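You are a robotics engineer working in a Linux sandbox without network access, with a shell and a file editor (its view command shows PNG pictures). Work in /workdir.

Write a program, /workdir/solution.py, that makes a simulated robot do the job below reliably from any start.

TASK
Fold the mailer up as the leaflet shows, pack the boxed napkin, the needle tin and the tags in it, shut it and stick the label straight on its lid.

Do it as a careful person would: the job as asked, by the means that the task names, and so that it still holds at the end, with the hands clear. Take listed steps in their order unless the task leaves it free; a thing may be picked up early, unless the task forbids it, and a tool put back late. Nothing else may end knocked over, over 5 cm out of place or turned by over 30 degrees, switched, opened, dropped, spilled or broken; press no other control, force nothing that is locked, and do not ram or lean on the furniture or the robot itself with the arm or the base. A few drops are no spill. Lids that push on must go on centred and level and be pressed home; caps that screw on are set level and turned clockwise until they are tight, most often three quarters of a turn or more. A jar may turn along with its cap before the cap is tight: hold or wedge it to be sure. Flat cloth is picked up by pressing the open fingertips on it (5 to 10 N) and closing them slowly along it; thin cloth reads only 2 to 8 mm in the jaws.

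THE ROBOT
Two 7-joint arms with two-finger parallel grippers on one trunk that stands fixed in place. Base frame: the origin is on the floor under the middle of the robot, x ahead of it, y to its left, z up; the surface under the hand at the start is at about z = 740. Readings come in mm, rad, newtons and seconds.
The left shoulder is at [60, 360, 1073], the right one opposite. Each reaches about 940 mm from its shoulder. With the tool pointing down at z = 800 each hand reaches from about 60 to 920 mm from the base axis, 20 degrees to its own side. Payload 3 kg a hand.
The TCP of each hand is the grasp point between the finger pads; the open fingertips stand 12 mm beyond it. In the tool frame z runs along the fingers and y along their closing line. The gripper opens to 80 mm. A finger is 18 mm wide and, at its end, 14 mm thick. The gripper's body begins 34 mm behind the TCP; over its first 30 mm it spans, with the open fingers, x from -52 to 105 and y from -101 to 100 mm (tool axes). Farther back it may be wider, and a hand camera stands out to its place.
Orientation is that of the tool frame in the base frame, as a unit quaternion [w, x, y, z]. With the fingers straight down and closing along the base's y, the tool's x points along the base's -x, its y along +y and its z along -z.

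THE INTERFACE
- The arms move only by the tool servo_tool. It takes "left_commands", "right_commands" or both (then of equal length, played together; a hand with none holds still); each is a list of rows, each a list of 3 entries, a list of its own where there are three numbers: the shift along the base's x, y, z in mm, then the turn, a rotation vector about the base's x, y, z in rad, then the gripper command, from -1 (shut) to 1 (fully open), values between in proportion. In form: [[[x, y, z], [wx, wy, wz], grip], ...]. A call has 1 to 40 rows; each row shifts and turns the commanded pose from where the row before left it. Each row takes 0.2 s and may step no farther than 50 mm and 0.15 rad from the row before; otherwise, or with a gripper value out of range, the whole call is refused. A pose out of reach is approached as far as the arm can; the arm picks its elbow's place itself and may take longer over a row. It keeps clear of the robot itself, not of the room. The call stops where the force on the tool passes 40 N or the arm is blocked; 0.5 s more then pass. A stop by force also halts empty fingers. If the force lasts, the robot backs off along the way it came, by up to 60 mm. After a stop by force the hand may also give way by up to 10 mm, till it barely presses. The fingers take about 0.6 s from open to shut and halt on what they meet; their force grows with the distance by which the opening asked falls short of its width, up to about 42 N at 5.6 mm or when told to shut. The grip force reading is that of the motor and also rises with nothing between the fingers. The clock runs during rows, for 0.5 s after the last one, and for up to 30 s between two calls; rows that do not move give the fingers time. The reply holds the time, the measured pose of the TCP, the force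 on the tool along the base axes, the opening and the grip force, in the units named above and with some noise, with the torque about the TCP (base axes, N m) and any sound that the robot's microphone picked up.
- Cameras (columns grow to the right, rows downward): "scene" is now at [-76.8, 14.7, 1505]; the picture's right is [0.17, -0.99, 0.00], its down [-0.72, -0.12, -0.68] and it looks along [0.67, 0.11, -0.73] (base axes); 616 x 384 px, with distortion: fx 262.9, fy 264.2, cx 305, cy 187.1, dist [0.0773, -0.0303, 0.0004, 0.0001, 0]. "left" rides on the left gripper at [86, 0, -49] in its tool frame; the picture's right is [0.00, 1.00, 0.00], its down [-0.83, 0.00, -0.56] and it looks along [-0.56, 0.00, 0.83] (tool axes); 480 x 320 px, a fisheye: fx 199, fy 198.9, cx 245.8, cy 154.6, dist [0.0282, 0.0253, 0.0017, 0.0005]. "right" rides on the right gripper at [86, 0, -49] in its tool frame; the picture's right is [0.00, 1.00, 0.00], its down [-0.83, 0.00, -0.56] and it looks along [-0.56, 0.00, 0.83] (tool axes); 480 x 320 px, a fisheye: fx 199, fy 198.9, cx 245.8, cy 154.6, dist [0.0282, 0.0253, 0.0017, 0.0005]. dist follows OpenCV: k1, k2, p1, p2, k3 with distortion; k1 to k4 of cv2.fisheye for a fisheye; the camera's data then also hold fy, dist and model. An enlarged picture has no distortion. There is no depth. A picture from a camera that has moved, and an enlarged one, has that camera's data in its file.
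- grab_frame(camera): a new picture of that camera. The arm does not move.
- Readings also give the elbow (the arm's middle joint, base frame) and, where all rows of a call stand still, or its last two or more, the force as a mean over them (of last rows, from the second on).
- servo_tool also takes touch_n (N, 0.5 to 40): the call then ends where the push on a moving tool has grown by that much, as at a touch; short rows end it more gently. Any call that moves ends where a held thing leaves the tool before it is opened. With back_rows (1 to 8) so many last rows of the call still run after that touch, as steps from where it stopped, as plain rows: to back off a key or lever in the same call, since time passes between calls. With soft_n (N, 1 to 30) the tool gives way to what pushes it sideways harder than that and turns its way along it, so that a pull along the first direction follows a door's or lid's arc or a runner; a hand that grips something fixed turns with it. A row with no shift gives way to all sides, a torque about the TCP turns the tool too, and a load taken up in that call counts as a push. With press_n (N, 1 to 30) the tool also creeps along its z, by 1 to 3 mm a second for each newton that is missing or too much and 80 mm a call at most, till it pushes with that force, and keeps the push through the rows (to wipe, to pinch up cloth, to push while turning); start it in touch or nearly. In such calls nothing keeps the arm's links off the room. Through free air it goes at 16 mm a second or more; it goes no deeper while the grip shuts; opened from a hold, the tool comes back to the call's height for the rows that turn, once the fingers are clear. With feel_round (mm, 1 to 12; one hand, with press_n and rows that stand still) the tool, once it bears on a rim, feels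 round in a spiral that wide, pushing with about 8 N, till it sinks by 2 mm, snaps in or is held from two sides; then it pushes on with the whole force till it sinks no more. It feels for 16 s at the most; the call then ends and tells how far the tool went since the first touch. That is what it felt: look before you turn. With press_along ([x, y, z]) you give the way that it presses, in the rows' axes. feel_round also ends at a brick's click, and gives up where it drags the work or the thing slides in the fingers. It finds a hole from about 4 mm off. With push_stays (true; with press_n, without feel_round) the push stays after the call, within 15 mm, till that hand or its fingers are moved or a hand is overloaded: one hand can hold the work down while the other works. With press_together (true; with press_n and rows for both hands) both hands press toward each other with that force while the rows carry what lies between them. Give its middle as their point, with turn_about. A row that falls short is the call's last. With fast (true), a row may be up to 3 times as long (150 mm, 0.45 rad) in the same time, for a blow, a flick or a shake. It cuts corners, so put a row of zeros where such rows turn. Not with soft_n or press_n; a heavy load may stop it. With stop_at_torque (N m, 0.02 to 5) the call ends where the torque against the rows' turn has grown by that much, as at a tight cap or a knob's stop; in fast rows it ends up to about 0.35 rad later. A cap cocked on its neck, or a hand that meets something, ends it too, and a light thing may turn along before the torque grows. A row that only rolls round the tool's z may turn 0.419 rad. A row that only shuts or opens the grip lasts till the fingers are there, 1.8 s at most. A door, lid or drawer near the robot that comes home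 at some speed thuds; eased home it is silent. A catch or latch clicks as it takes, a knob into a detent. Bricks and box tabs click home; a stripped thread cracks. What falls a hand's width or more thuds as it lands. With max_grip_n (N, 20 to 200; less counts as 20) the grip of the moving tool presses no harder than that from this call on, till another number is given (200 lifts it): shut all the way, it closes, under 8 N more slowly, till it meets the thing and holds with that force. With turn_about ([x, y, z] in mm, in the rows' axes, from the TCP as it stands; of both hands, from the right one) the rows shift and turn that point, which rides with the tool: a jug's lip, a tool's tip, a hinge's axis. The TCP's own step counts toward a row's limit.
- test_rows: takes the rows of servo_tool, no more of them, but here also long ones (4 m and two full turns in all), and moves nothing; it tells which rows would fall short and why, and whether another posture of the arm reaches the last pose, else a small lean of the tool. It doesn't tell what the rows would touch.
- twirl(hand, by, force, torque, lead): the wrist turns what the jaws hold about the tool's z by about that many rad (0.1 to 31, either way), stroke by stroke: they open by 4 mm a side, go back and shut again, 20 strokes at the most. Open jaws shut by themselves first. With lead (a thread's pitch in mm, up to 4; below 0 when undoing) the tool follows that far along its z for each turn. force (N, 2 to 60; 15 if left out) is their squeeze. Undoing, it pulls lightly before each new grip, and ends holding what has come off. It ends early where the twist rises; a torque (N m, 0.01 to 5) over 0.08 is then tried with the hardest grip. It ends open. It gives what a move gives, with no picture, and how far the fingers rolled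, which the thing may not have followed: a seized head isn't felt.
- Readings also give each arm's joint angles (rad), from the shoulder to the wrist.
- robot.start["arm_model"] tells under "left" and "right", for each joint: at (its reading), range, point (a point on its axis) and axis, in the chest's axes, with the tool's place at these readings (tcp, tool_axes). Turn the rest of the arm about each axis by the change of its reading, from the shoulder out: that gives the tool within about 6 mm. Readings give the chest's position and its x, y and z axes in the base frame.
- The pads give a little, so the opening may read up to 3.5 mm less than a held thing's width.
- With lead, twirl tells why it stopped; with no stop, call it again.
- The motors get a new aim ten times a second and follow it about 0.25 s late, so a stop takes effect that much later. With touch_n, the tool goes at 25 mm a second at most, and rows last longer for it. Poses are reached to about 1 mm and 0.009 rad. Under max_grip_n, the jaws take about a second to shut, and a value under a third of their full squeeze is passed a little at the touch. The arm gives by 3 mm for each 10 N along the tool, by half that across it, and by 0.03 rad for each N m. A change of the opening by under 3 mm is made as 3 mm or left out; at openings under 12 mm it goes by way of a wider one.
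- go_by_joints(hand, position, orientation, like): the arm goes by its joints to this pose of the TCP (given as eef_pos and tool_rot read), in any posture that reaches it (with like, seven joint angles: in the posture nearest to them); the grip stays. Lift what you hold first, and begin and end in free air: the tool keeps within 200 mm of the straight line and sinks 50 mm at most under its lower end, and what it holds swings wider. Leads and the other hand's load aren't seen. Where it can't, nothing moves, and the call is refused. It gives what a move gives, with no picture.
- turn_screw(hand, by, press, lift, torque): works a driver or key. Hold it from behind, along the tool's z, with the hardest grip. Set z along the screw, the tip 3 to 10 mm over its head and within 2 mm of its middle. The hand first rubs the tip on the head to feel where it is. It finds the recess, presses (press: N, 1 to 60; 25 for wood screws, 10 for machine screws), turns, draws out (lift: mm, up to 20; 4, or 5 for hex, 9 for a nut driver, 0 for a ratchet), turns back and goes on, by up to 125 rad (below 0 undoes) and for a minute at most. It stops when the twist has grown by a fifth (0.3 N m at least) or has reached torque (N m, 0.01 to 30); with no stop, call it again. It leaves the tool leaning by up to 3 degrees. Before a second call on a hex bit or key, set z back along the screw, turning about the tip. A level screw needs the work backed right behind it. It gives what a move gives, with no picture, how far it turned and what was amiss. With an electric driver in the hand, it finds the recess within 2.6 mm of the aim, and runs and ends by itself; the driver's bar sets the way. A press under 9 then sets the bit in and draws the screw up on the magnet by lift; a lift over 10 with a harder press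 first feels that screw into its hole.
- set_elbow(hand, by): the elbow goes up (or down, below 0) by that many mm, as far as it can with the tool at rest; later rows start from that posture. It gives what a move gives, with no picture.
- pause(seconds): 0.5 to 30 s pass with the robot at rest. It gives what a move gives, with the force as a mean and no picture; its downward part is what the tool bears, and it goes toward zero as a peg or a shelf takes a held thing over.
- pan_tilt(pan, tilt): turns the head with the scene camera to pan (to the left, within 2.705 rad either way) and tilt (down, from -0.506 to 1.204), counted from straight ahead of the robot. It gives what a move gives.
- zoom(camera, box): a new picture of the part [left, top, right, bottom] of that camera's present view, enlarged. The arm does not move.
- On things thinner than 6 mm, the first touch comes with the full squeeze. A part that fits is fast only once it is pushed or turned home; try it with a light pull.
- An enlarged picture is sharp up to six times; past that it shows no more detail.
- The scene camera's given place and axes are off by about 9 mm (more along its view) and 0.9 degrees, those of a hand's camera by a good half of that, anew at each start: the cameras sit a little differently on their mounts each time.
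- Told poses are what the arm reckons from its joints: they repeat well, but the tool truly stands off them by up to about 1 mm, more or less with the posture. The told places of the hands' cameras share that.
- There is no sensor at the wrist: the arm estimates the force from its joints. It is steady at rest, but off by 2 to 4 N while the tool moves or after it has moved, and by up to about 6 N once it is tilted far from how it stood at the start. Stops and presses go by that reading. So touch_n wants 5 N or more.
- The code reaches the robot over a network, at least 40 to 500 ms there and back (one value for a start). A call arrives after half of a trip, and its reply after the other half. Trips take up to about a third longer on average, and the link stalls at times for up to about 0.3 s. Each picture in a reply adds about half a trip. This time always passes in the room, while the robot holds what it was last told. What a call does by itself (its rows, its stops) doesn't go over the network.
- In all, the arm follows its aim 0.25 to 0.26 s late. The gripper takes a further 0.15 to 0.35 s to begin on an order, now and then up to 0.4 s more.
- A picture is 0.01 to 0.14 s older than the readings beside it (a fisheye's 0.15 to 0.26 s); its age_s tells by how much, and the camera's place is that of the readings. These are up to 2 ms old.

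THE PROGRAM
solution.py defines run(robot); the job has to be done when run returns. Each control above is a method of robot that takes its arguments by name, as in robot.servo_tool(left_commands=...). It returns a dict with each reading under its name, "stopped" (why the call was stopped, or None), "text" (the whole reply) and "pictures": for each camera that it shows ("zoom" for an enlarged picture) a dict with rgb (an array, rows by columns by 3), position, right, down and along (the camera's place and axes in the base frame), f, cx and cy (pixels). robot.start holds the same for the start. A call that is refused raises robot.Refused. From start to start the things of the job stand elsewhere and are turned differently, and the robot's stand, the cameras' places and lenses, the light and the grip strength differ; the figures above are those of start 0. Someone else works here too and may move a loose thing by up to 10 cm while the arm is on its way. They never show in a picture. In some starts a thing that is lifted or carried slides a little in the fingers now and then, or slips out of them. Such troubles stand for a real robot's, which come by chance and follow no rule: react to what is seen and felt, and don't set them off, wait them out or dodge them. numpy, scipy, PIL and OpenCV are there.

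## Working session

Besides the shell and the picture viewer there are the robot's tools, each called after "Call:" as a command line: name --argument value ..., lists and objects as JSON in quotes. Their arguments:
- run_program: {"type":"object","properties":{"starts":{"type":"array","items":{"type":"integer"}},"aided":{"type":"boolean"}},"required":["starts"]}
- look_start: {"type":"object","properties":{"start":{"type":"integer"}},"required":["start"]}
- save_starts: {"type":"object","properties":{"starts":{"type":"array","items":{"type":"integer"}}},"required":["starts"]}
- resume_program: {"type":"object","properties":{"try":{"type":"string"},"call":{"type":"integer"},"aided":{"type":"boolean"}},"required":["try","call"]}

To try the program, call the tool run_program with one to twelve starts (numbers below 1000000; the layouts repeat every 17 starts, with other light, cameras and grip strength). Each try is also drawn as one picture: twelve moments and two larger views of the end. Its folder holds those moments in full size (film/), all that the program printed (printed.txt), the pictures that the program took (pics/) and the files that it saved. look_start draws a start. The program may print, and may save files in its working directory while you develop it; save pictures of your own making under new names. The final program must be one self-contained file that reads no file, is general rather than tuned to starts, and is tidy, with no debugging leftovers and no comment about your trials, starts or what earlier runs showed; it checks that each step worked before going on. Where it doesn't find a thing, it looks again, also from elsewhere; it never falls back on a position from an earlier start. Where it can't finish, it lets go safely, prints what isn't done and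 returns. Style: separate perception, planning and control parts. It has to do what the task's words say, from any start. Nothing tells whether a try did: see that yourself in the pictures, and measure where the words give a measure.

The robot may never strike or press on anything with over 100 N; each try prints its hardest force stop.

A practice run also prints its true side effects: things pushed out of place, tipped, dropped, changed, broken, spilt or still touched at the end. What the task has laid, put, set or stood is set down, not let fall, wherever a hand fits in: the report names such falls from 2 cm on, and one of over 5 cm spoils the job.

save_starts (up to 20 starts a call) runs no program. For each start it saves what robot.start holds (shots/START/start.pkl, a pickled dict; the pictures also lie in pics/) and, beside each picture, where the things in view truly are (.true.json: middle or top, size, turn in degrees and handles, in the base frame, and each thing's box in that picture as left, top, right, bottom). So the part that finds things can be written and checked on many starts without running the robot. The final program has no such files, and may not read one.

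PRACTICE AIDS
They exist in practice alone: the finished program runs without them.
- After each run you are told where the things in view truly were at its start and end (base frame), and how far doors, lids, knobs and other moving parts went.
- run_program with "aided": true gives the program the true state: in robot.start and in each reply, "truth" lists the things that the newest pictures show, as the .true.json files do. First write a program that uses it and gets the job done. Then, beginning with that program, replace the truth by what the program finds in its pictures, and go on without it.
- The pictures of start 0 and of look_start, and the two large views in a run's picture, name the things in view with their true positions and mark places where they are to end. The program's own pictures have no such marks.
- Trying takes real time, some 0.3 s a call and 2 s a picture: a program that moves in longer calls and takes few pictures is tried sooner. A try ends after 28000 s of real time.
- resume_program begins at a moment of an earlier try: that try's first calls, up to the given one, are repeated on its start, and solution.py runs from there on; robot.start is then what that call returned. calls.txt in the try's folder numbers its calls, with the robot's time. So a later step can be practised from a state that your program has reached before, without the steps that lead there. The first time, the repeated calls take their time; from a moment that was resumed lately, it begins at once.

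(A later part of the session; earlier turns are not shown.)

Call:
run_program --starts '[7]' --aided true

```text
start 7: the program ran to its end; ended at 11 s after 13 calls; force stops 0; side effects: none; picture: runs/002_start7/film.png
truly, at the start (base frame, mm): mailer middle [623.0, 246.0, 741.0], turned -88.0 degrees; boxed napkin middle [746.0, -246.0, 754.0], turned -22.0 degrees; mailer inside top [627.0, 246.0, 743.0], turned -88.0 degrees; needle tin middle [670.0, -300.0, 754.0], turned -29.0 degrees; tags middle [757.0, -339.0, 754.0], turned -20.0 degrees; label middle [784.0, -159.0, 821.0], turned -24.0 degrees; mailer back wall middle [707.0, 249.0, 741.0], turned to -0.0 degrees (shut 90.0, open 0.0); mailer left outer wall middle [618.0, 367.0, 741.0], turned to -0.0 degrees (shut 90.0, open 0.0); mailer front wall middle [539.0, 242.0, 741.0], turned to 0.0 degrees (shut 90.0, open 0.0); mailer left back ear middle [701.0, 357.0, 741.0], turned to 0.0 degrees (shut 90.0, open 0.0); mailer left front ear middle [536.0, 350.0, 741.0], turned to -0.0 degrees (shut 90.0, open 0.0); mailer left wall top middle [616.0, 402.0, 741.0], turned to -0.0 degrees (shut 90.0, open 0.0); mailer right outer wall middle [628.0, 125.0, 741.0], turned to -0.0 degrees (shut 90.0, open 0.0); mailer right back ear middle [710.0, 142.0, 741.0], turned to 0.0 degrees (shut 90.0, open 0.0); mailer lid middle [789.0, 253.0, 741.0], turned to -0.0 degrees (shut 90.0, open 0.0); mailer left inner wall middle [615.0, 437.0, 741.0], turned to -0.0 degrees (shut 90.0, open 0.0)
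truly, at the end (base frame, mm): mailer middle [623.0, 246.0, 741.0], turned -88.0 degrees; boxed napkin middle [746.0, -246.0, 754.0], turned -22.0 degrees; mailer inside top [627.0, 246.0, 743.0], turned -88.0 degrees; needle tin middle [670.0, -300.0, 754.0], turned -29.0 degrees; tags middle [757.0, -339.0, 754.0], turned -20.0 degrees; label middle [784.0, -159.0, 821.0], turned -24.0 degrees; mailer lid middle [789.0, 253.0, 741.0], turned to -0.0 degrees (shut 90.0, open 0.0); mailer back wall middle [707.0, 249.0, 741.0], turned to -0.0 degrees (shut 90.0, open 0.0); mailer right lid wing middle [793.0, 152.0, 741.0], turned to 0.0 degrees (shut 90.0, open 0.0); mailer right back ear middle [710.0, 142.0, 741.0], turned to 0.0 degrees (shut 90.0, open 0.0); mailer left lid wing middle [784.0, 354.0, 741.0], turned to 0.0 degrees (shut 90.0, open 0.0); mailer tuck flap middle [868.0, 256.0, 741.0], turned to -0.0 degrees (shut 90.0, open 0.0); mailer left back ear middle [701.0, 357.0, 741.0], turned to 0.0 degrees (shut 90.0, open 0.0); label feeder middle [803.0, -117.0, 783.0], turned -24.0 degrees; order board middle [764.0, -205.0, 743.0], turned -24.0 degrees; mailer right outer wall middle [628.0, 125.0, 741.0], turned to -0.0 degrees (shut 90.0, open 0.0)
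truly, parts that move: mailer back wall turns from 90 (shut) to 0 (open) degrees: -0 at the start, -0 to -0 on the way, -0 at the end; mailer left outer wall turns from 90 (shut) to 0 (open) degrees: -0 at the start, -0 to -0 on the way, -0 at the end; mailer front wall turns from 90 (shut) to 0 (open) degrees: 0 at the start, 0 to 0 on the way, 0 at the end; mailer left back ear turns from 90 (shut) to 0 (open) degrees: 0 at the start, 0 to 0 on the way, 0 at the end; mailer left front ear turns from 90 (shut) to 0 (open) degrees: -0 at the start, -0 to -0 on the way, -0 at the end; mailer left wall top turns from 90 (shut) to 0 (open) degrees: -0 at the start, -0 to -0 on the way, -0 at the end; mailer right outer wall turns from 90 (shut) to 0 (open) degrees: -0 at the start, -0 to -0 on the way, -0 at the end; mailer right back ear turns from 90 (shut) to 0 (open) degrees: 0 at the start, 0 to 0 on the way, 0 at the end
_ft_force: [-0.5, -0.7, -0.5]
right_wrist_torque: [0.14, 0.1, 0.11]
right_grip_width: 80.0
right_finger_force: 0.1
right_joint angles: [0.112, -0.056, 0.086, 2.238, 0.005, 0.963, 0.192]
right_elbow: [123.0, -346.1, 1393.0]
left joints allow a turn about the tool's z of: [4.538, -1.92]
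chest position: [-0.2, 0.2, 1073.0]
chest axes: [[1.0, -0.0001, 0.0], [0.0001, 1.0, 0.0], [0.0, 0.0, 1.0]]
head pan, tilt: [-0.016, 0.766] []
1.15 times; it has an f, cx and cy of its own {'position': array([ 552.7,  247.9, 1088. ]), 'right': array([0.0038, 1.    , 0.002 ]), 'down': array([ 0.9989, -0.0039,  0.0476]), 'along': array([ 0.0476,  0.0018, -0.9989]), 'f': 228.1, 'cx': 241.6, 'cy': 239.1, 'age_s': 0.198, 'rgb': (480, 480, 3)}
time: 8.4
left_eef_pos: [749.5, 245.4, 949.4]
left_tool_rot: [0.244, -0.001, 0.97, 0.001]
left_ft_force: [0.5, 0.6, 1.6]
left_wrist_torque: [0.06, 0.19, 0.02]
left_grip_width: 80.0
left_finger_force: 0.0
left_joint angles: [0.222, 0.438, -0.068, 1.976, -0.213, 0.246, 0.361]
left_elbow: [265.0, 320.2, 1324.2]
right_eef_pos: [564.1, -259.5, 1033.5]
right_tool_rot: [-0.001, 0.0, 1.0, 0.0]
right_ft_force: [0.6, -0.5, -0.4]
right_wrist_torque: [0.09, 0.08, 0.08]
right_grip_width: 80.0
right_finger_force: 0.1
right_joint angles: [0.112, -0.056, 0.084, 2.238, 0.005, 0.963, 0.192]
right_elbow: [123.0, -346.1, 1393.0]
left joints allow a turn about the tool's z of: [4.538, -2.618]
chest position: [-0.3, 0.2, 1073.0]
chest axes: [[1.0, 0.0, 0.0001], [0.0, 1.0, 0.0], [-0.0001, 0.0, 1.0]]
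head pan, tilt: [-0.016, 0.766] []
time: 10.9
left_eef_pos: [749.6, 245.9, 948.9]
left_tool_rot: [0.244, -0.001, 0.97, 0.001]
left_ft_force: [0.7, -1.2, 0.0]
left_wrist_torque: [0.18, 0.12, 0.13]
left_grip_width: 80.0
left_finger_force: 0.1
left_joint angles: [0.222, 0.438, -0.07, 1.977, -0.213, 0.244, 0.361]
left_elbow: [265.0, 320.2, 1324.2]
right_eef_pos: [775.3, -221.0, 999.9]
right_tool_rot: [-0.147, -0.001, 0.989, 0.0]
right_ft_force: [-0.4, 0.8, 0.1]
right_wrist_torque: [-0.07, -0.03, 0.03]
right_grip_width: 80.0
right_finger_force: 0.1
right_joint angles: [0.154, 1.082, 0.075, 0.51, -0.009, 1.84, 0.195]
right_elbow: [373.1, -304.9, 1149.1]
right hand out of reach, approached as far as the arm can: row 6 (row 6: the arm is stretched; short by 5.0 mm and 0.0 rad)
right joints allow a turn about the tool's z of: [1.92, -3.84]
chest position: [-0.1, 0.2, 1073.0]
chest axes: [[1.0, 0.0, -0.0001], [0.0, 1.0, 0.0], [0.0001, 0.0, 1.0]]
head pan, tilt: [-0.016, 0.766] []
```

```bash
cd /workdir; ls -R runs; head -5 runs/002_start7/printed.txt; cat runs/002_start7/calls.txt; grep -n -i "zoom\|times" runs/002_start7/printed.txt
```

```text
runs:
002_start7

runs/002_start7:
calls.txt
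film
film.png
pics
printed.txt
solution.py

runs/002_start7/film:
00_0s.png
01_0s.png
02_2s.png
03_2s.png
04_2s.png
05_2s.png
06_8s.png
07_8s.png
08_8s.png
09_8s.png
10_11s.png
11_11s.png

runs/002_start7/pics:
000_left.json
000_left.png
000_right.json
000_right.png
000_scene.json
000_scene.png
002_scene.json
002_scene.png
003_zoom.json
003_zoom.png
004_zoom.json
004_zoom.png
006_left.json
006_left.png
007_zoom.json
007_zoom.png
010_left.json
010_left.png
011_zoom.json
011_zoom.png
013_right.json
013_right.png
014_zoom.json
014_zoom.png
/workdir/runs/002_start7 ['.link', 'solution.py', 'printed.txt', 'pics'] 3.13.15 (main, Aug  5 2026, 12:25:43) [GCC 15.3.0]
['Refused', 'start']
time: 2.4
left_eef_pos: [449.3, 550.2, 1099.7]
left_tool_rot: [0.002, 0.0, 1.0, -0.001]
1 2.4 s servo_tool
2 2.4 s grab_frame
3 2.5 s zoom
4 2.7 s zoom
5 5.8 s servo_tool
6 5.9 s grab_frame
7 6.0 s zoom
8 8.4 s servo_tool
9 8.5 s grab_frame
10 8.6 s zoom
11 10.9 s servo_tool
12 11.0 s grab_frame
13 11.1 s zoom
25:3.58 times; it has an f, cx and cy of its own {'position': array([-7.2700e+01, -1.4000e+00,  1.5098e+03]), 'right': array([-0.0161, -0.9999,  0.    ]), 'down': array([-0.6933,  0.0111, -0.7206]), 'along': array([ 0.7205, -0.0116, -0.6933]), 'f': 1016.6, 'cx': 308.1, 'cy': 480.8, 'age_s': 0.04, 'rgb': (385, 616, 3)}
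47:1.15 times; it has an f, cx and cy of its own {'position': array([ 552.7,  247.9, 1088. ]), 'right': array([0.0038, 1.    , 0.002 ]), 'down': array([ 0.9989, -0.0039,  0.0476]), 'along': array([ 0.0476,  0.0018, -0.9989]), 'f': 228.1, 'cx': 241.6, 'cy': 239.1, 'age_s': 0.198, 'rgb': (480, 480, 3)}
```

View /workdir/runs/002_start7/pics/003_zoom.png

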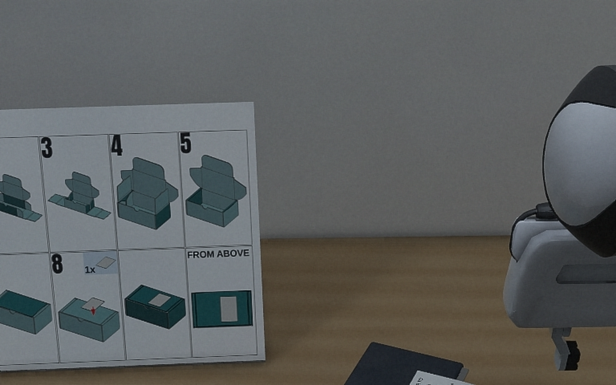

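View /workdir/runs/002_start7/pics/007_zoom.png

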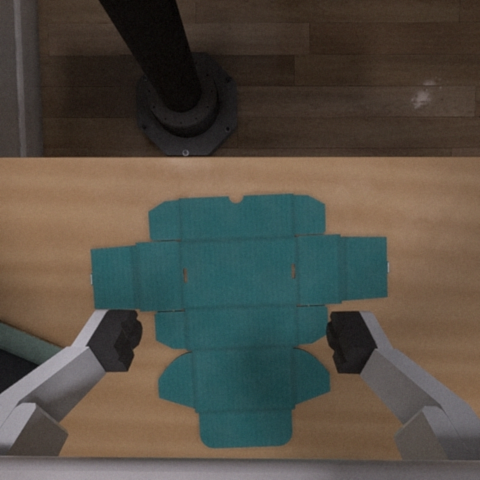

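View /workdir/runs/002_start7/pics/011_zoom.png

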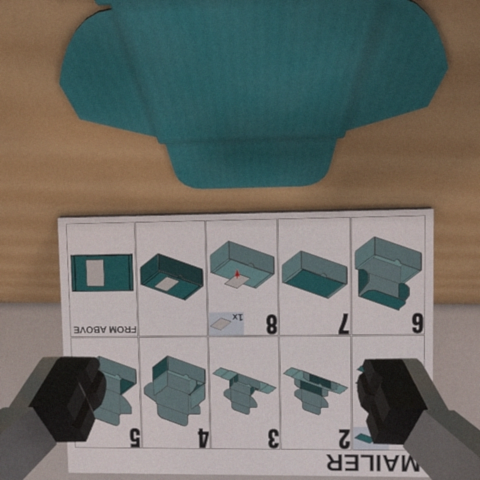

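View /workdir/runs/002_start7/pics/014_zoom.png

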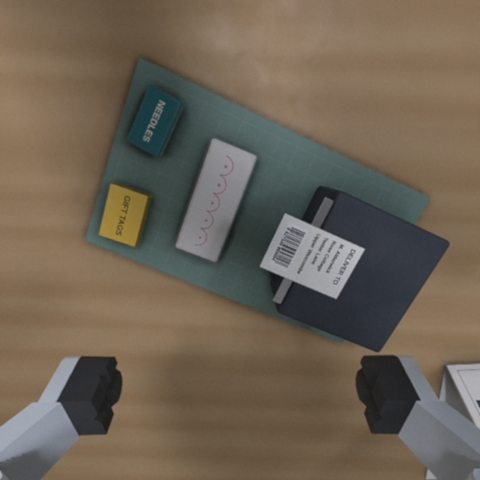

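View /workdir/runs/002_start7/film.png

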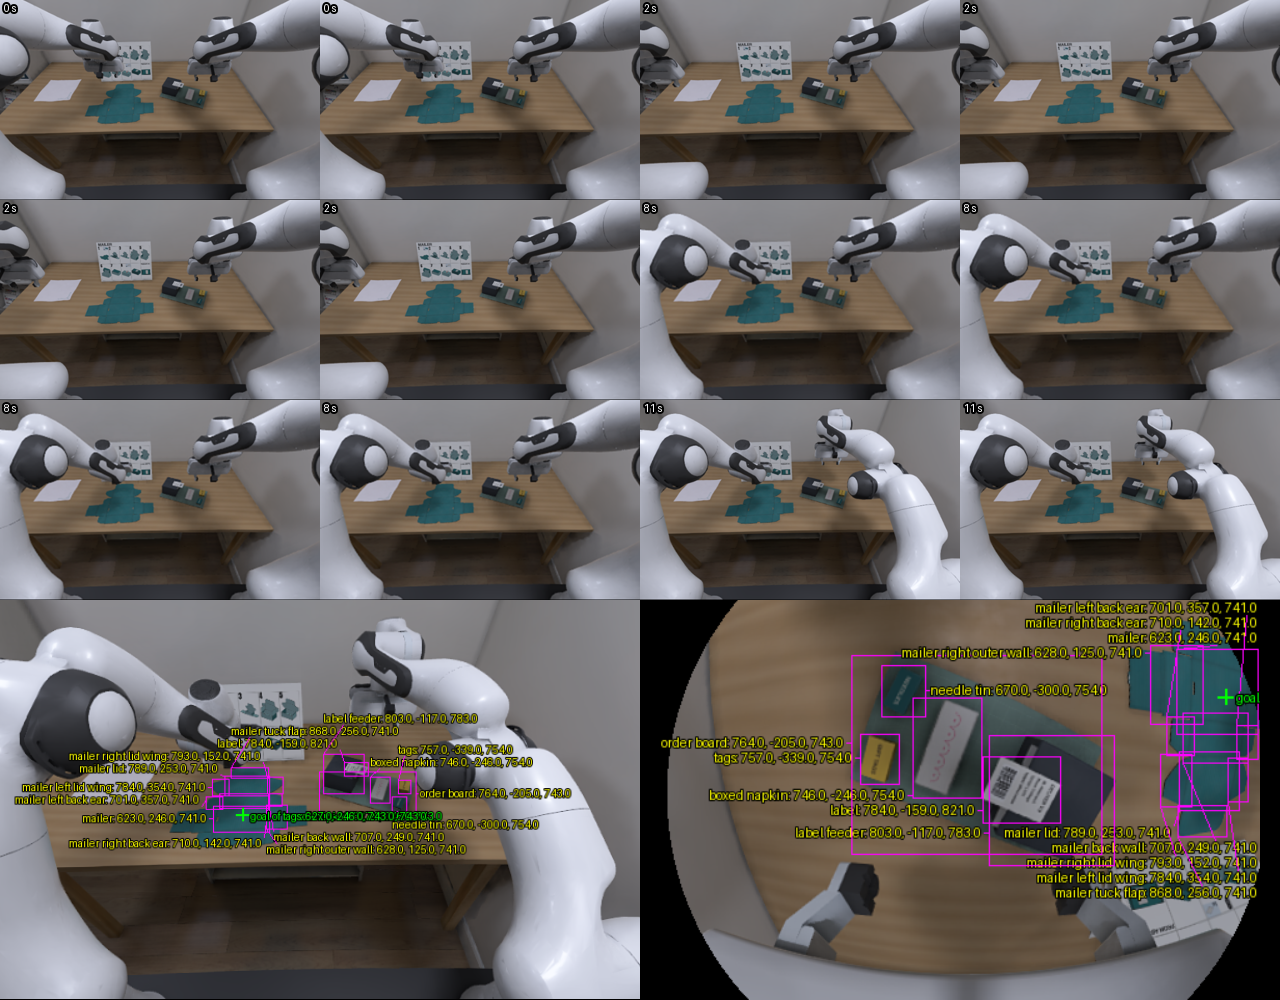

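```bash
cd /workdir; cat > solution.py <<'EOF'
import numpy as np, os, sys, time, json, cv2
from scipy.spatial.transform import Rotation as Rot

def R_of(q): return Rot.from_quat([q[1],q[2],q[3],q[0]]).as_matrix()
def run(robot):
    st=robot.start
    try:
        print(os.listdir('/workdir'))
    except Exception as e: print(e)
    def move(hand,p,R=None,g=1):
        nonlocal st
        p0=np.array(st[hand+'_eef_pos']);R0=R_of(st[hand+'_tool_rot'])
        if R is None:R=R0
        d=np.array(p)-p0; w=Rot.from_matrix(R@R0.T).as_rotvec()
        n=int(max(np.linalg.norm(d)/40,np.linalg.norm(w)/0.12))+1
        st=robot.servo_tool(**{hand+'_commands':[[list(d/n),list(w/n),g]]*n})
        print(st.get('truth'))
    D=np.diag([-1.,1,-1])
    move('left',[500,246,1000],Rot.from_euler('y',0.0).as_matrix()@D)
    move('left',[800,246,900],Rot.from_euler('y',-0.6).as_matrix()@D)
    r=robot.grab_frame(camera='left')
    for b in ([130,80,250,200],[200,80,320,200],[260,80,380,200],[130,150,250,270],[200,150,320,270],[260,150,380,270]):
        r=robot.zoom(camera='left',box=b)
    move('left',[623,246,900],Rot.from_euler('y',0.55).as_matrix()@D)
    r=robot.grab_frame(camera='left')
    for b in ([90,20,400,300],[90,40,250,200],[240,40,400,200],[90,140,250,300],[240,140,400,300]):
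        r=robot.zoom(camera='left',box=b)
    move('left',[620,430,780],Rot.from_euler('y',0.0).as_matrix()@D,-1)
    r=robot.grab_frame(camera='left')
    r=robot.zoom(camera='left',box=[140,80,350,290])
    r=robot.zoom(camera='scene',box=[130,120,230,220])
    move('left',[500,500,1000],Rot.from_euler('y',0.0).as_matrix()@D,-1)
    r=robot.zoom(camera='scene',box=[180,70,300,160])
    r=robot.zoom(camera='scene',box=[180,70,250,120])
EOF
```

```text
(no output)
```

Call:
run_program --starts '[7]' --aided true

```text
start 7: the program ran to its end; ended at 12 s after 23 calls; force stops 0; side effects: none; picture: runs/003_start7/film.png
truly, at the start (base frame, mm): mailer middle [623.0, 246.0, 741.0], turned -88.0 degrees; boxed napkin middle [746.0, -246.0, 754.0], turned -22.0 degrees; mailer inside top [627.0, 246.0, 743.0], turned -88.0 degrees; needle tin middle [670.0, -300.0, 754.0], turned -29.0 degrees; tags middle [757.0, -339.0, 754.0], turned -20.0 degrees; label middle [784.0, -159.0, 821.0], turned -24.0 degrees; mailer back wall middle [707.0, 249.0, 741.0], turned to -0.0 degrees (shut 90.0, open 0.0); mailer left outer wall middle [618.0, 367.0, 741.0], turned to -0.0 degrees (shut 90.0, open 0.0); mailer front wall middle [539.0, 242.0, 741.0], turned to 0.0 degrees (shut 90.0, open 0.0); mailer left back ear middle [701.0, 357.0, 741.0], turned to 0.0 degrees (shut 90.0, open 0.0); mailer left front ear middle [536.0, 350.0, 741.0], turned to -0.0 degrees (shut 90.0, open 0.0); mailer left wall top middle [616.0, 402.0, 741.0], turned to -0.0 degrees (shut 90.0, open 0.0); mailer right outer wall middle [628.0, 125.0, 741.0], turned to -0.0 degrees (shut 90.0, open 0.0); mailer right back ear middle [710.0, 142.0, 741.0],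 turned to 0.0 degrees (shut 90.0, open 0.0); mailer lid middle [789.0, 253.0, 741.0], turned to -0.0 degrees (shut 90.0, open 0.0); mailer left inner wall middle [615.0, 437.0, 741.0], turned to -0.0 degrees (shut 90.0, open 0.0)
truly, at the end (base frame, mm): mailer middle [623.0, 246.0, 741.0], turned -88.0 degrees; boxed napkin middle [746.0, -246.0, 754.0], turned -22.0 degrees; mailer inside top [627.0, 246.0, 743.0], turned -88.0 degrees; needle tin middle [670.0, -300.0, 754.0], turned -29.0 degrees; tags middle [757.0, -339.0, 754.0], turned -20.0 degrees; label middle [784.0, -159.0, 821.0], turned -24.0 degrees; mailer left inner wall middle [615.0, 437.0, 741.0], turned to -0.0 degrees (shut 90.0, open 0.0); mailer left wall top middle [616.0, 402.0, 741.0], turned to -0.0 degrees (shut 90.0, open 0.0); mailer left front ear middle [536.0, 350.0, 741.0], turned to -0.0 degrees (shut 90.0, open 0.0); mailer left outer wall middle [618.0, 367.0, 741.0], turned to -0.0 degrees (shut 90.0, open 0.0); order board middle [764.0, -205.0, 743.0], turned -24.0 degrees; mailer left back ear middle [701.0, 357.0, 741.0], turned to 0.0 degrees (shut 90.0, open 0.0); mailer front wall middle [539.0, 242.0, 741.0], turned to 0.0 degrees (shut 90.0, open 0.0); label feeder middle [803.0, -117.0, 783.0], turned -24.0 degrees; mailer left lid wing middle [784.0, 354.0, 741.0], turned to 0.0 degrees (shut 90.0, open 0.0); mailer back wall middle [707.0, 249.0, 741.0], turned to -0.0 degrees (shut 90.0, open 0.0)
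truly, parts that move: mailer back wall turns from 90 (shut) to 0 (open) degrees: -0 at the start, -0 to -0 on the way, -0 at the end; mailer left outer wall turns from 90 (shut) to 0 (open) degrees: -0 at the start, -0 to -0 on the way, -0 at the end; mailer front wall turns from 90 (shut) to 0 (open) degrees: 0 at the start, 0 to 0 on the way, 0 at the end; mailer left back ear turns from 90 (shut) to 0 (open) degrees: 0 at the start, 0 to 0 on the way, 0 at the end; mailer left front ear turns from 90 (shut) to 0 (open) degrees: -0 at the start, -0 to -0 on the way, -0 at the end; mailer left wall top turns from 90 (shut) to 0 (open) degrees: -0 at the start, -0 to -0 on the way, -0 at the end; mailer right outer wall turns from 90 (shut) to 0 (open) degrees: -0 at the start, -0 to -0 on the way, -0 at the end; mailer right back ear turns from 90 (shut) to 0 (open) degrees: 0 at the start, 0 to 0 on the way, 0 at the end
 [746.0, -246.0, 754.0], 'size': [120.0, 50.0, 16.0], 'yaw': -22.0, 'tilt': 0, 'foot_top_z': [746.0, 762.0]}, {'name': 'mailer inside', 'top': [627.0, 246.0, 743.0], 'size': [132.0, 76.0], 'yaw': -88.0}, {'name': 'needle tin', 'centre': [670.0, -300.0, 754.0], 'size': [55.0, 33.0, 16.0], 'yaw': -29.0, 'tilt': 0, 'foot_top_z': [746.0, 762.0]}, {'name': 'tags', 'centre': [757.0, -339.0, 754.0], 'size': [55.0, 38.0, 16.0], 'yaw': -20.0, 'tilt': 0, 'foot_top_z': [746.0, 762.0]}, {'name': 'label', 'centre': [784.0, -159.0, 821.0], 'size': [50.0, 75.0, 0.0], 'yaw': -24.0, 'tilt': 0, 'foot_top_z': [820.0, 822.0]}, {'name': 'mailer left inner wall', 'centre': [615.0, 437.0, 741.0], 'handles': [[614.0, 462.0, 741.0]], 'moves': 'turns', 'axis': [1.0, 0.04, 0.0], 'pivot': [616.0, 406.0, 741.0], 'now': -0.0, 'shut_open': [90.0, 0.0]}, {'name': 'mailer left wall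 top', 'centre': [616.0, 402.0, 741.0], 'moves': 'turns', 'axis': [1.0, 0.04, 0.0], 'pivot': [616.0, 399.0, 741.0], 'now': -0.0, 'shut_open': [90.0, 0.0]}, {'name': 'mailer left front ear', 'centre': [536.0, 350.0, 741.0], 'handles': [[539.0, 367.0, 741.0]], 'moves': 'turns', 'axis': [1.0, 0.04, 0.0], 'pivot': [534.0, 327.0, 741.0], 'now': -0.0, 'shut_open': [90.0, 0.0]}, {'name': 'mailer left outer wall', 'centre': [618.0, 367.0, 741.0], 'moves': 'turns', 'axis': [1.0, 0.04, 0.0], 'pivot': [619.0, 334.0, 741.0], 'now': -0.0, 'shut_open': [90.0, 0.0]}, {'name': 'order board', 'centre': [764.0, -205.0, 743.0], 'size': [190.0, 320.0, 6.0], 'yaw': -24.0, 'tilt': 0, 'foot_top_z': [740.0, 746.0]}, {'name': 'mailer left back ear', 'centre': [701.0, 357.0, 741.0], 'handles': [[696.0, 373.0, 741.0]], 'moves': 'turns', 'axis': [1.0, 0.04, 0.0], 'pivot': [704.0, 334.0, 741.0], 'now': 0.0, 'shut_open': [90.0, 0.0]}, {'name': 'mailer front wall', 'centre': [539.0, 242.0, 741.0], 'moves': 'turns', 'axis': [-0.04, 1.0, 0.0], 'pivot': [571.0, 244.0, 741.0], 'now': 0.0, 'shut_open': [90.0, 0.0]}, {'name': 'label feeder', 'centre': [803.0, -117.0, 783.0], 'size': [120.0, 118.0, 75.0], 'yaw': -24.0, 'tilt': 0, 'foot_top_z': [746.0, 821.0]}, {'name': 'mailer left lid wing', 'centre': [784.0, 354.0, 741.0], 'handles': [[793.0, 378.0, 741.0]], 'moves': 'turns', 'axis': [1.0, 0.04, 0.0], 'pivot': [784.0, 330.0, 741.0], 'now': 0.0, 'shut_open': [90.0, 0.0]}, {'name': 'mailer back wall', 'centre': [707.0, 249.0, 741.0], 'moves': 'turns', 'axis': [0.04, -1.0, 0.0], 'pivot': [674.0, 248.0, 741.0], 'now': -0.0, 'shut_open': [90.0, 0.0]}]
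```

```bash
cd /workdir; head -1 runs/003_start7/printed.txt | cut -c1-300; ls runs/003_start7/pics/*.png; cat > sheet.py <<'EOF'
import sys, cv2, numpy as np
def sheet(files,out,cols=3,w=480,rot=False,gain=1.0):
    ims=[]
    for f in files:
        im=cv2.imread(f)
        if rot: im=im[::-1,::-1].copy()
        h=int(im.shape[0]*w/im.shape[1]); im=cv2.resize(im,(w,h),interpolation=cv2.INTER_AREA if w<im.shape[1] else cv2.INTER_CUBIC)
        im=np.clip(im*gain,0,255).astype(np.uint8)
        cv2.putText(im,f.split('/')[-1][:-4],(4,14),0,0.45,(0,255,255),1)
        ims.append(im)
    rows=[]
    for i in range(0,len(ims),cols):
        r=ims[i:i+cols]; H=max(x.shape[0] for x in r)
        r=[np.vstack([x,np.zeros((H-x.shape[0],w,3),np.uint8)]) for x in r]
        while len(r)<cols: r.append(np.zeros((H,w,3),np.uint8))
        rows.append(np.hstack(r))
    cv2.imwrite(out,np.vstack(rows))
if __name__=='__main__':
    import argparse
    a=argparse.ArgumentParser(); a.add_argument('files',nargs='+'); a.add_argument('-o',default='/workdir/view/s.png'); a.add_argument('-c',type=int,default=3); a.add_argument('-w',type=int,default=480); a.add_argument('-r',action='store_true'); a.add_argument('-g',type=float,default=1.0)
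    a=a.parse_args(); sheet(a.files,a.o,a.c,a.w,a.r,a.g)
EOF
cd runs/003_start7/pics; python3 /workdir/sheet.py $(ls *zoom.png | head -6 | tac) -r -g 1.3 -o /workdir/view/a.png;  python3 /workdir/sheet.py $(ls *zoom.png | tail -n +7) -g 1.3 -o /workdir/view/b.png
```

```text
['shots', 'solution.py', 'view', 'pics', 'start0', 'runs']
runs/003_start7/pics/000_left.png
runs/003_start7/pics/000_right.png
runs/003_start7/pics/000_scene.png
runs/003_start7/pics/003_left.png
runs/003_start7/pics/004_zoom.png
runs/003_start7/pics/005_zoom.png
runs/003_start7/pics/006_zoom.png
runs/003_start7/pics/007_zoom.png
runs/003_start7/pics/008_zoom.png
runs/003_start7/pics/009_zoom.png
runs/003_start7/pics/012_left.png
runs/003_start7/pics/013_zoom.png
runs/003_start7/pics/014_zoom.png
runs/003_start7/pics/015_zoom.png
runs/003_start7/pics/016_zoom.png
runs/003_start7/pics/017_zoom.png
runs/003_start7/pics/019_left.png
runs/003_start7/pics/020_zoom.png
runs/003_start7/pics/021_zoom.png
runs/003_start7/pics/023_zoom.png
runs/003_start7/pics/024_zoom.png
```

View /workdir/view/a.png

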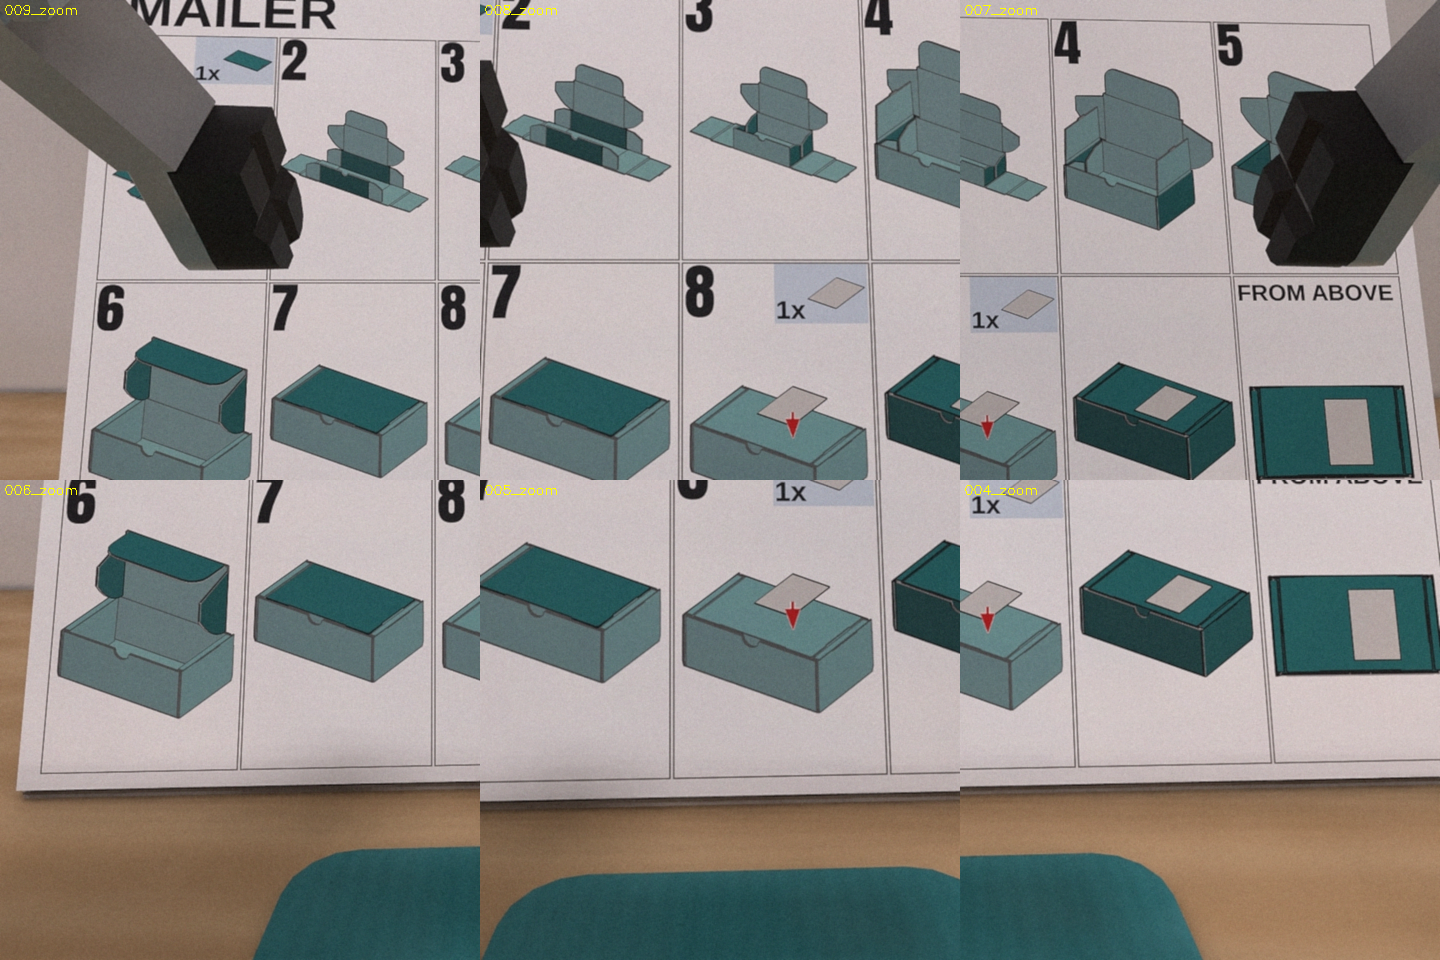

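View /workdir/view/b.png

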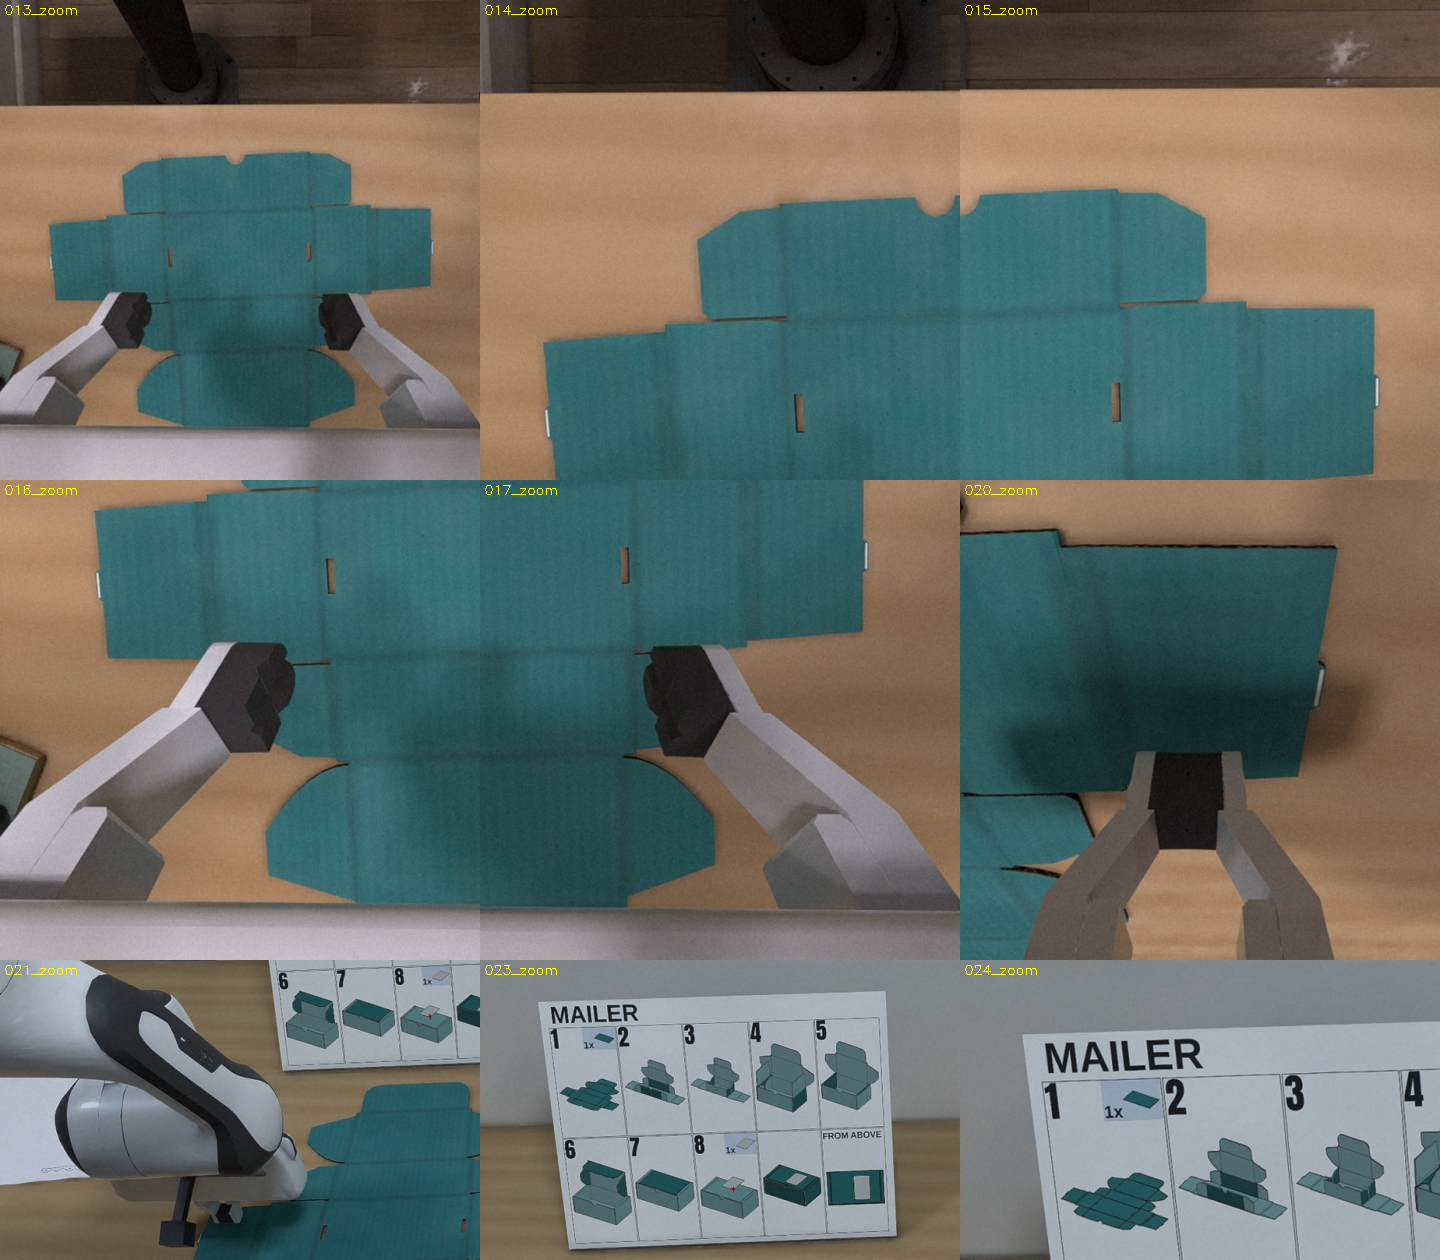

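```bash
cd /workdir; cat > geo.py <<'EOF'
import json, cv2, numpy as np
def load(path):
    c=json.load(open(path[:-4]+'.json')); c['rgb']=cv2.imread(path)[:,:,::-1].copy()
    for k in ('position','right','down','along'): c[k]=np.array(c[k],float)
    return c
def project(c,P):
    d=np.asarray(P,float)-c['position']
    x,y,z=d@c['right'],d@c['down'],d@c['along']
    fy=c.get('fy',c['f'])
    if c.get('model')=='fisheye':
        r=np.hypot(x,y); th=np.arctan2(r,z); k=c['dist']
        td=th*(1+k[0]*th**2+k[1]*th**4+k[2]*th**6+k[3]*th**8); s=td/np.maximum(r,1e-9)
        a,b=x*s,y*s
    else:
        a,b=x/z,y/z
        if c.get('model')=='radial':
            k1,k2,p1,p2,k3=c['dist']; r2=a*a+b*b; m=1+k1*r2+k2*r2**2+k3*r2**3
            a,b=a*m+2*p1*a*b+p2*(r2+2*a*a), b*m+p1*(r2+2*b*b)+2*p2*a*b
    return np.stack([c['f']*a+c['cx'],fy*b+c['cy']],-1)
def rectify(c,centre,yaw,xr,yr,z,s):
    X,Y=np.meshgrid(np.arange(xr[0],xr[1],1/s),np.arange(yr[1],yr[0],-1/s))
    ca,sa=np.cos(yaw),np.sin(yaw)
    P=np.stack([centre[0]+ca*X-sa*Y,centre[1]+sa*X+ca*Y,np.full_like(X,z)],-1)
    uv=project(c,P).astype(np.float32)
    return cv2.remap(c['rgb'],uv[...,0],uv[...,1],cv2.INTER_CUBIC)
EOF
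python3 -c "
from geo import *
import glob
T={}
for s in range(17):
    M=None;L=[]
    for c in ['scene','left','right']:
        for t in json.load(open(f'shots/{s}/pics/000_{c}.true.json'))['things']:
            if t['name']=='mailer':M=t
            if 'pivot' in t: L.append(t)
    a=np.radians(M['yaw']);R=np.array([[np.cos(a),np.sin(a)],[-np.sin(a),np.cos(a)]])
    for t in L:
        T.setdefault(t['name'],[]).append(np.r_[R@(np.array(t['pivot'][:2])-M['centre'][:2]),R@(np.array(t['centre'][:2])-M['centre'][:2]),R@(np.array(t.get('handles',[t['centre']])[0][:2])-M['centre'][:2])])
for n,v in sorted(T.items()): print(n,len(v),np.round(np.mean(v,0),1))
c=load('runs/002_start7/pics/007_zoom.png')
im=rectify(c,[623,246],np.radians(-88),[-250,250],[-140,300],743,2.5)[:,:,::-1].copy()
im=np.clip(im*1.4,0,255).astype(np.uint8)
for x in range(-250,250,50):
    cv2.line(im,(int((x+250)*2.5),0),(int((x+250)*2.5),1100),(255,255,255),1); cv2.putText(im,str(x),(int((x+250)*2.5)+2,12),0,0.45,(0,255,255))
for y in range(-100,300,50):
    cv2.line(im,(0,int((300-y)*2.5)),(1250,int((300-y)*2.5)),(255,255,255),1); cv2.putText(im,str(y),(2,int((300-y)*2.5)-2),0,0.45,(0,255,255))
cv2.imwrite('view/a.png',im)
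"
```

```text
mailer back wall 51 [-0.1 51.5 -0.  84.3 -0.  84.3]
mailer front wall 42 [  0.1 -51.4   0.3 -83.7   0.3 -83.7]
mailer left back ear 33 [ -85.2   84.5 -107.9   82.2 -124.6   78.3]
mailer left front ear 39 [ -84.7  -84.8 -107.4  -82.7 -124.3  -79. ]
mailer left inner wall 21 [-1.603e+02 -3.000e-01 -1.920e+02 -1.000e-01 -2.164e+02 -1.000e-01]
mailer left lid wing 12 [ -77.3  164.8 -101.2  166.3 -125.5  175.7]
mailer left outer wall 45 [-8.820e+01  1.000e-01 -1.211e+02  0.000e+00 -1.211e+02  0.000e+00]
mailer left wall top 27 [-153.5   -0.2 -157.    -0.2 -157.    -0.2]
mailer lid 15 [ -0.6 116.3  -0.8 166.3  -0.8 166.3]
mailer right back ear 27 [ 84.8  85.  107.6  82.9 124.4  79. ]
mailer right front ear 30 [ 85.1 -84.6 107.8 -82.2 124.5 -78.6]
mailer right inner wall 15 [1.601e+02 3.000e-01 1.921e+02 2.000e-01 2.163e+02 1.000e-01]
mailer right lid wing 9 [ 76.2 165.2 100.  166.5 123.9 176.4]
mailer right outer wall 39 [ 88.2   0.  121.    0.3 121.    0.3]
mailer right wall top 24 [1.533e+02 3.000e-01 1.568e+02 1.000e-01 1.568e+02 1.000e-01]
mailer tuck flap 6 [ -0.8 216.4  -1.5 245.1  -1.1 266.6]
```

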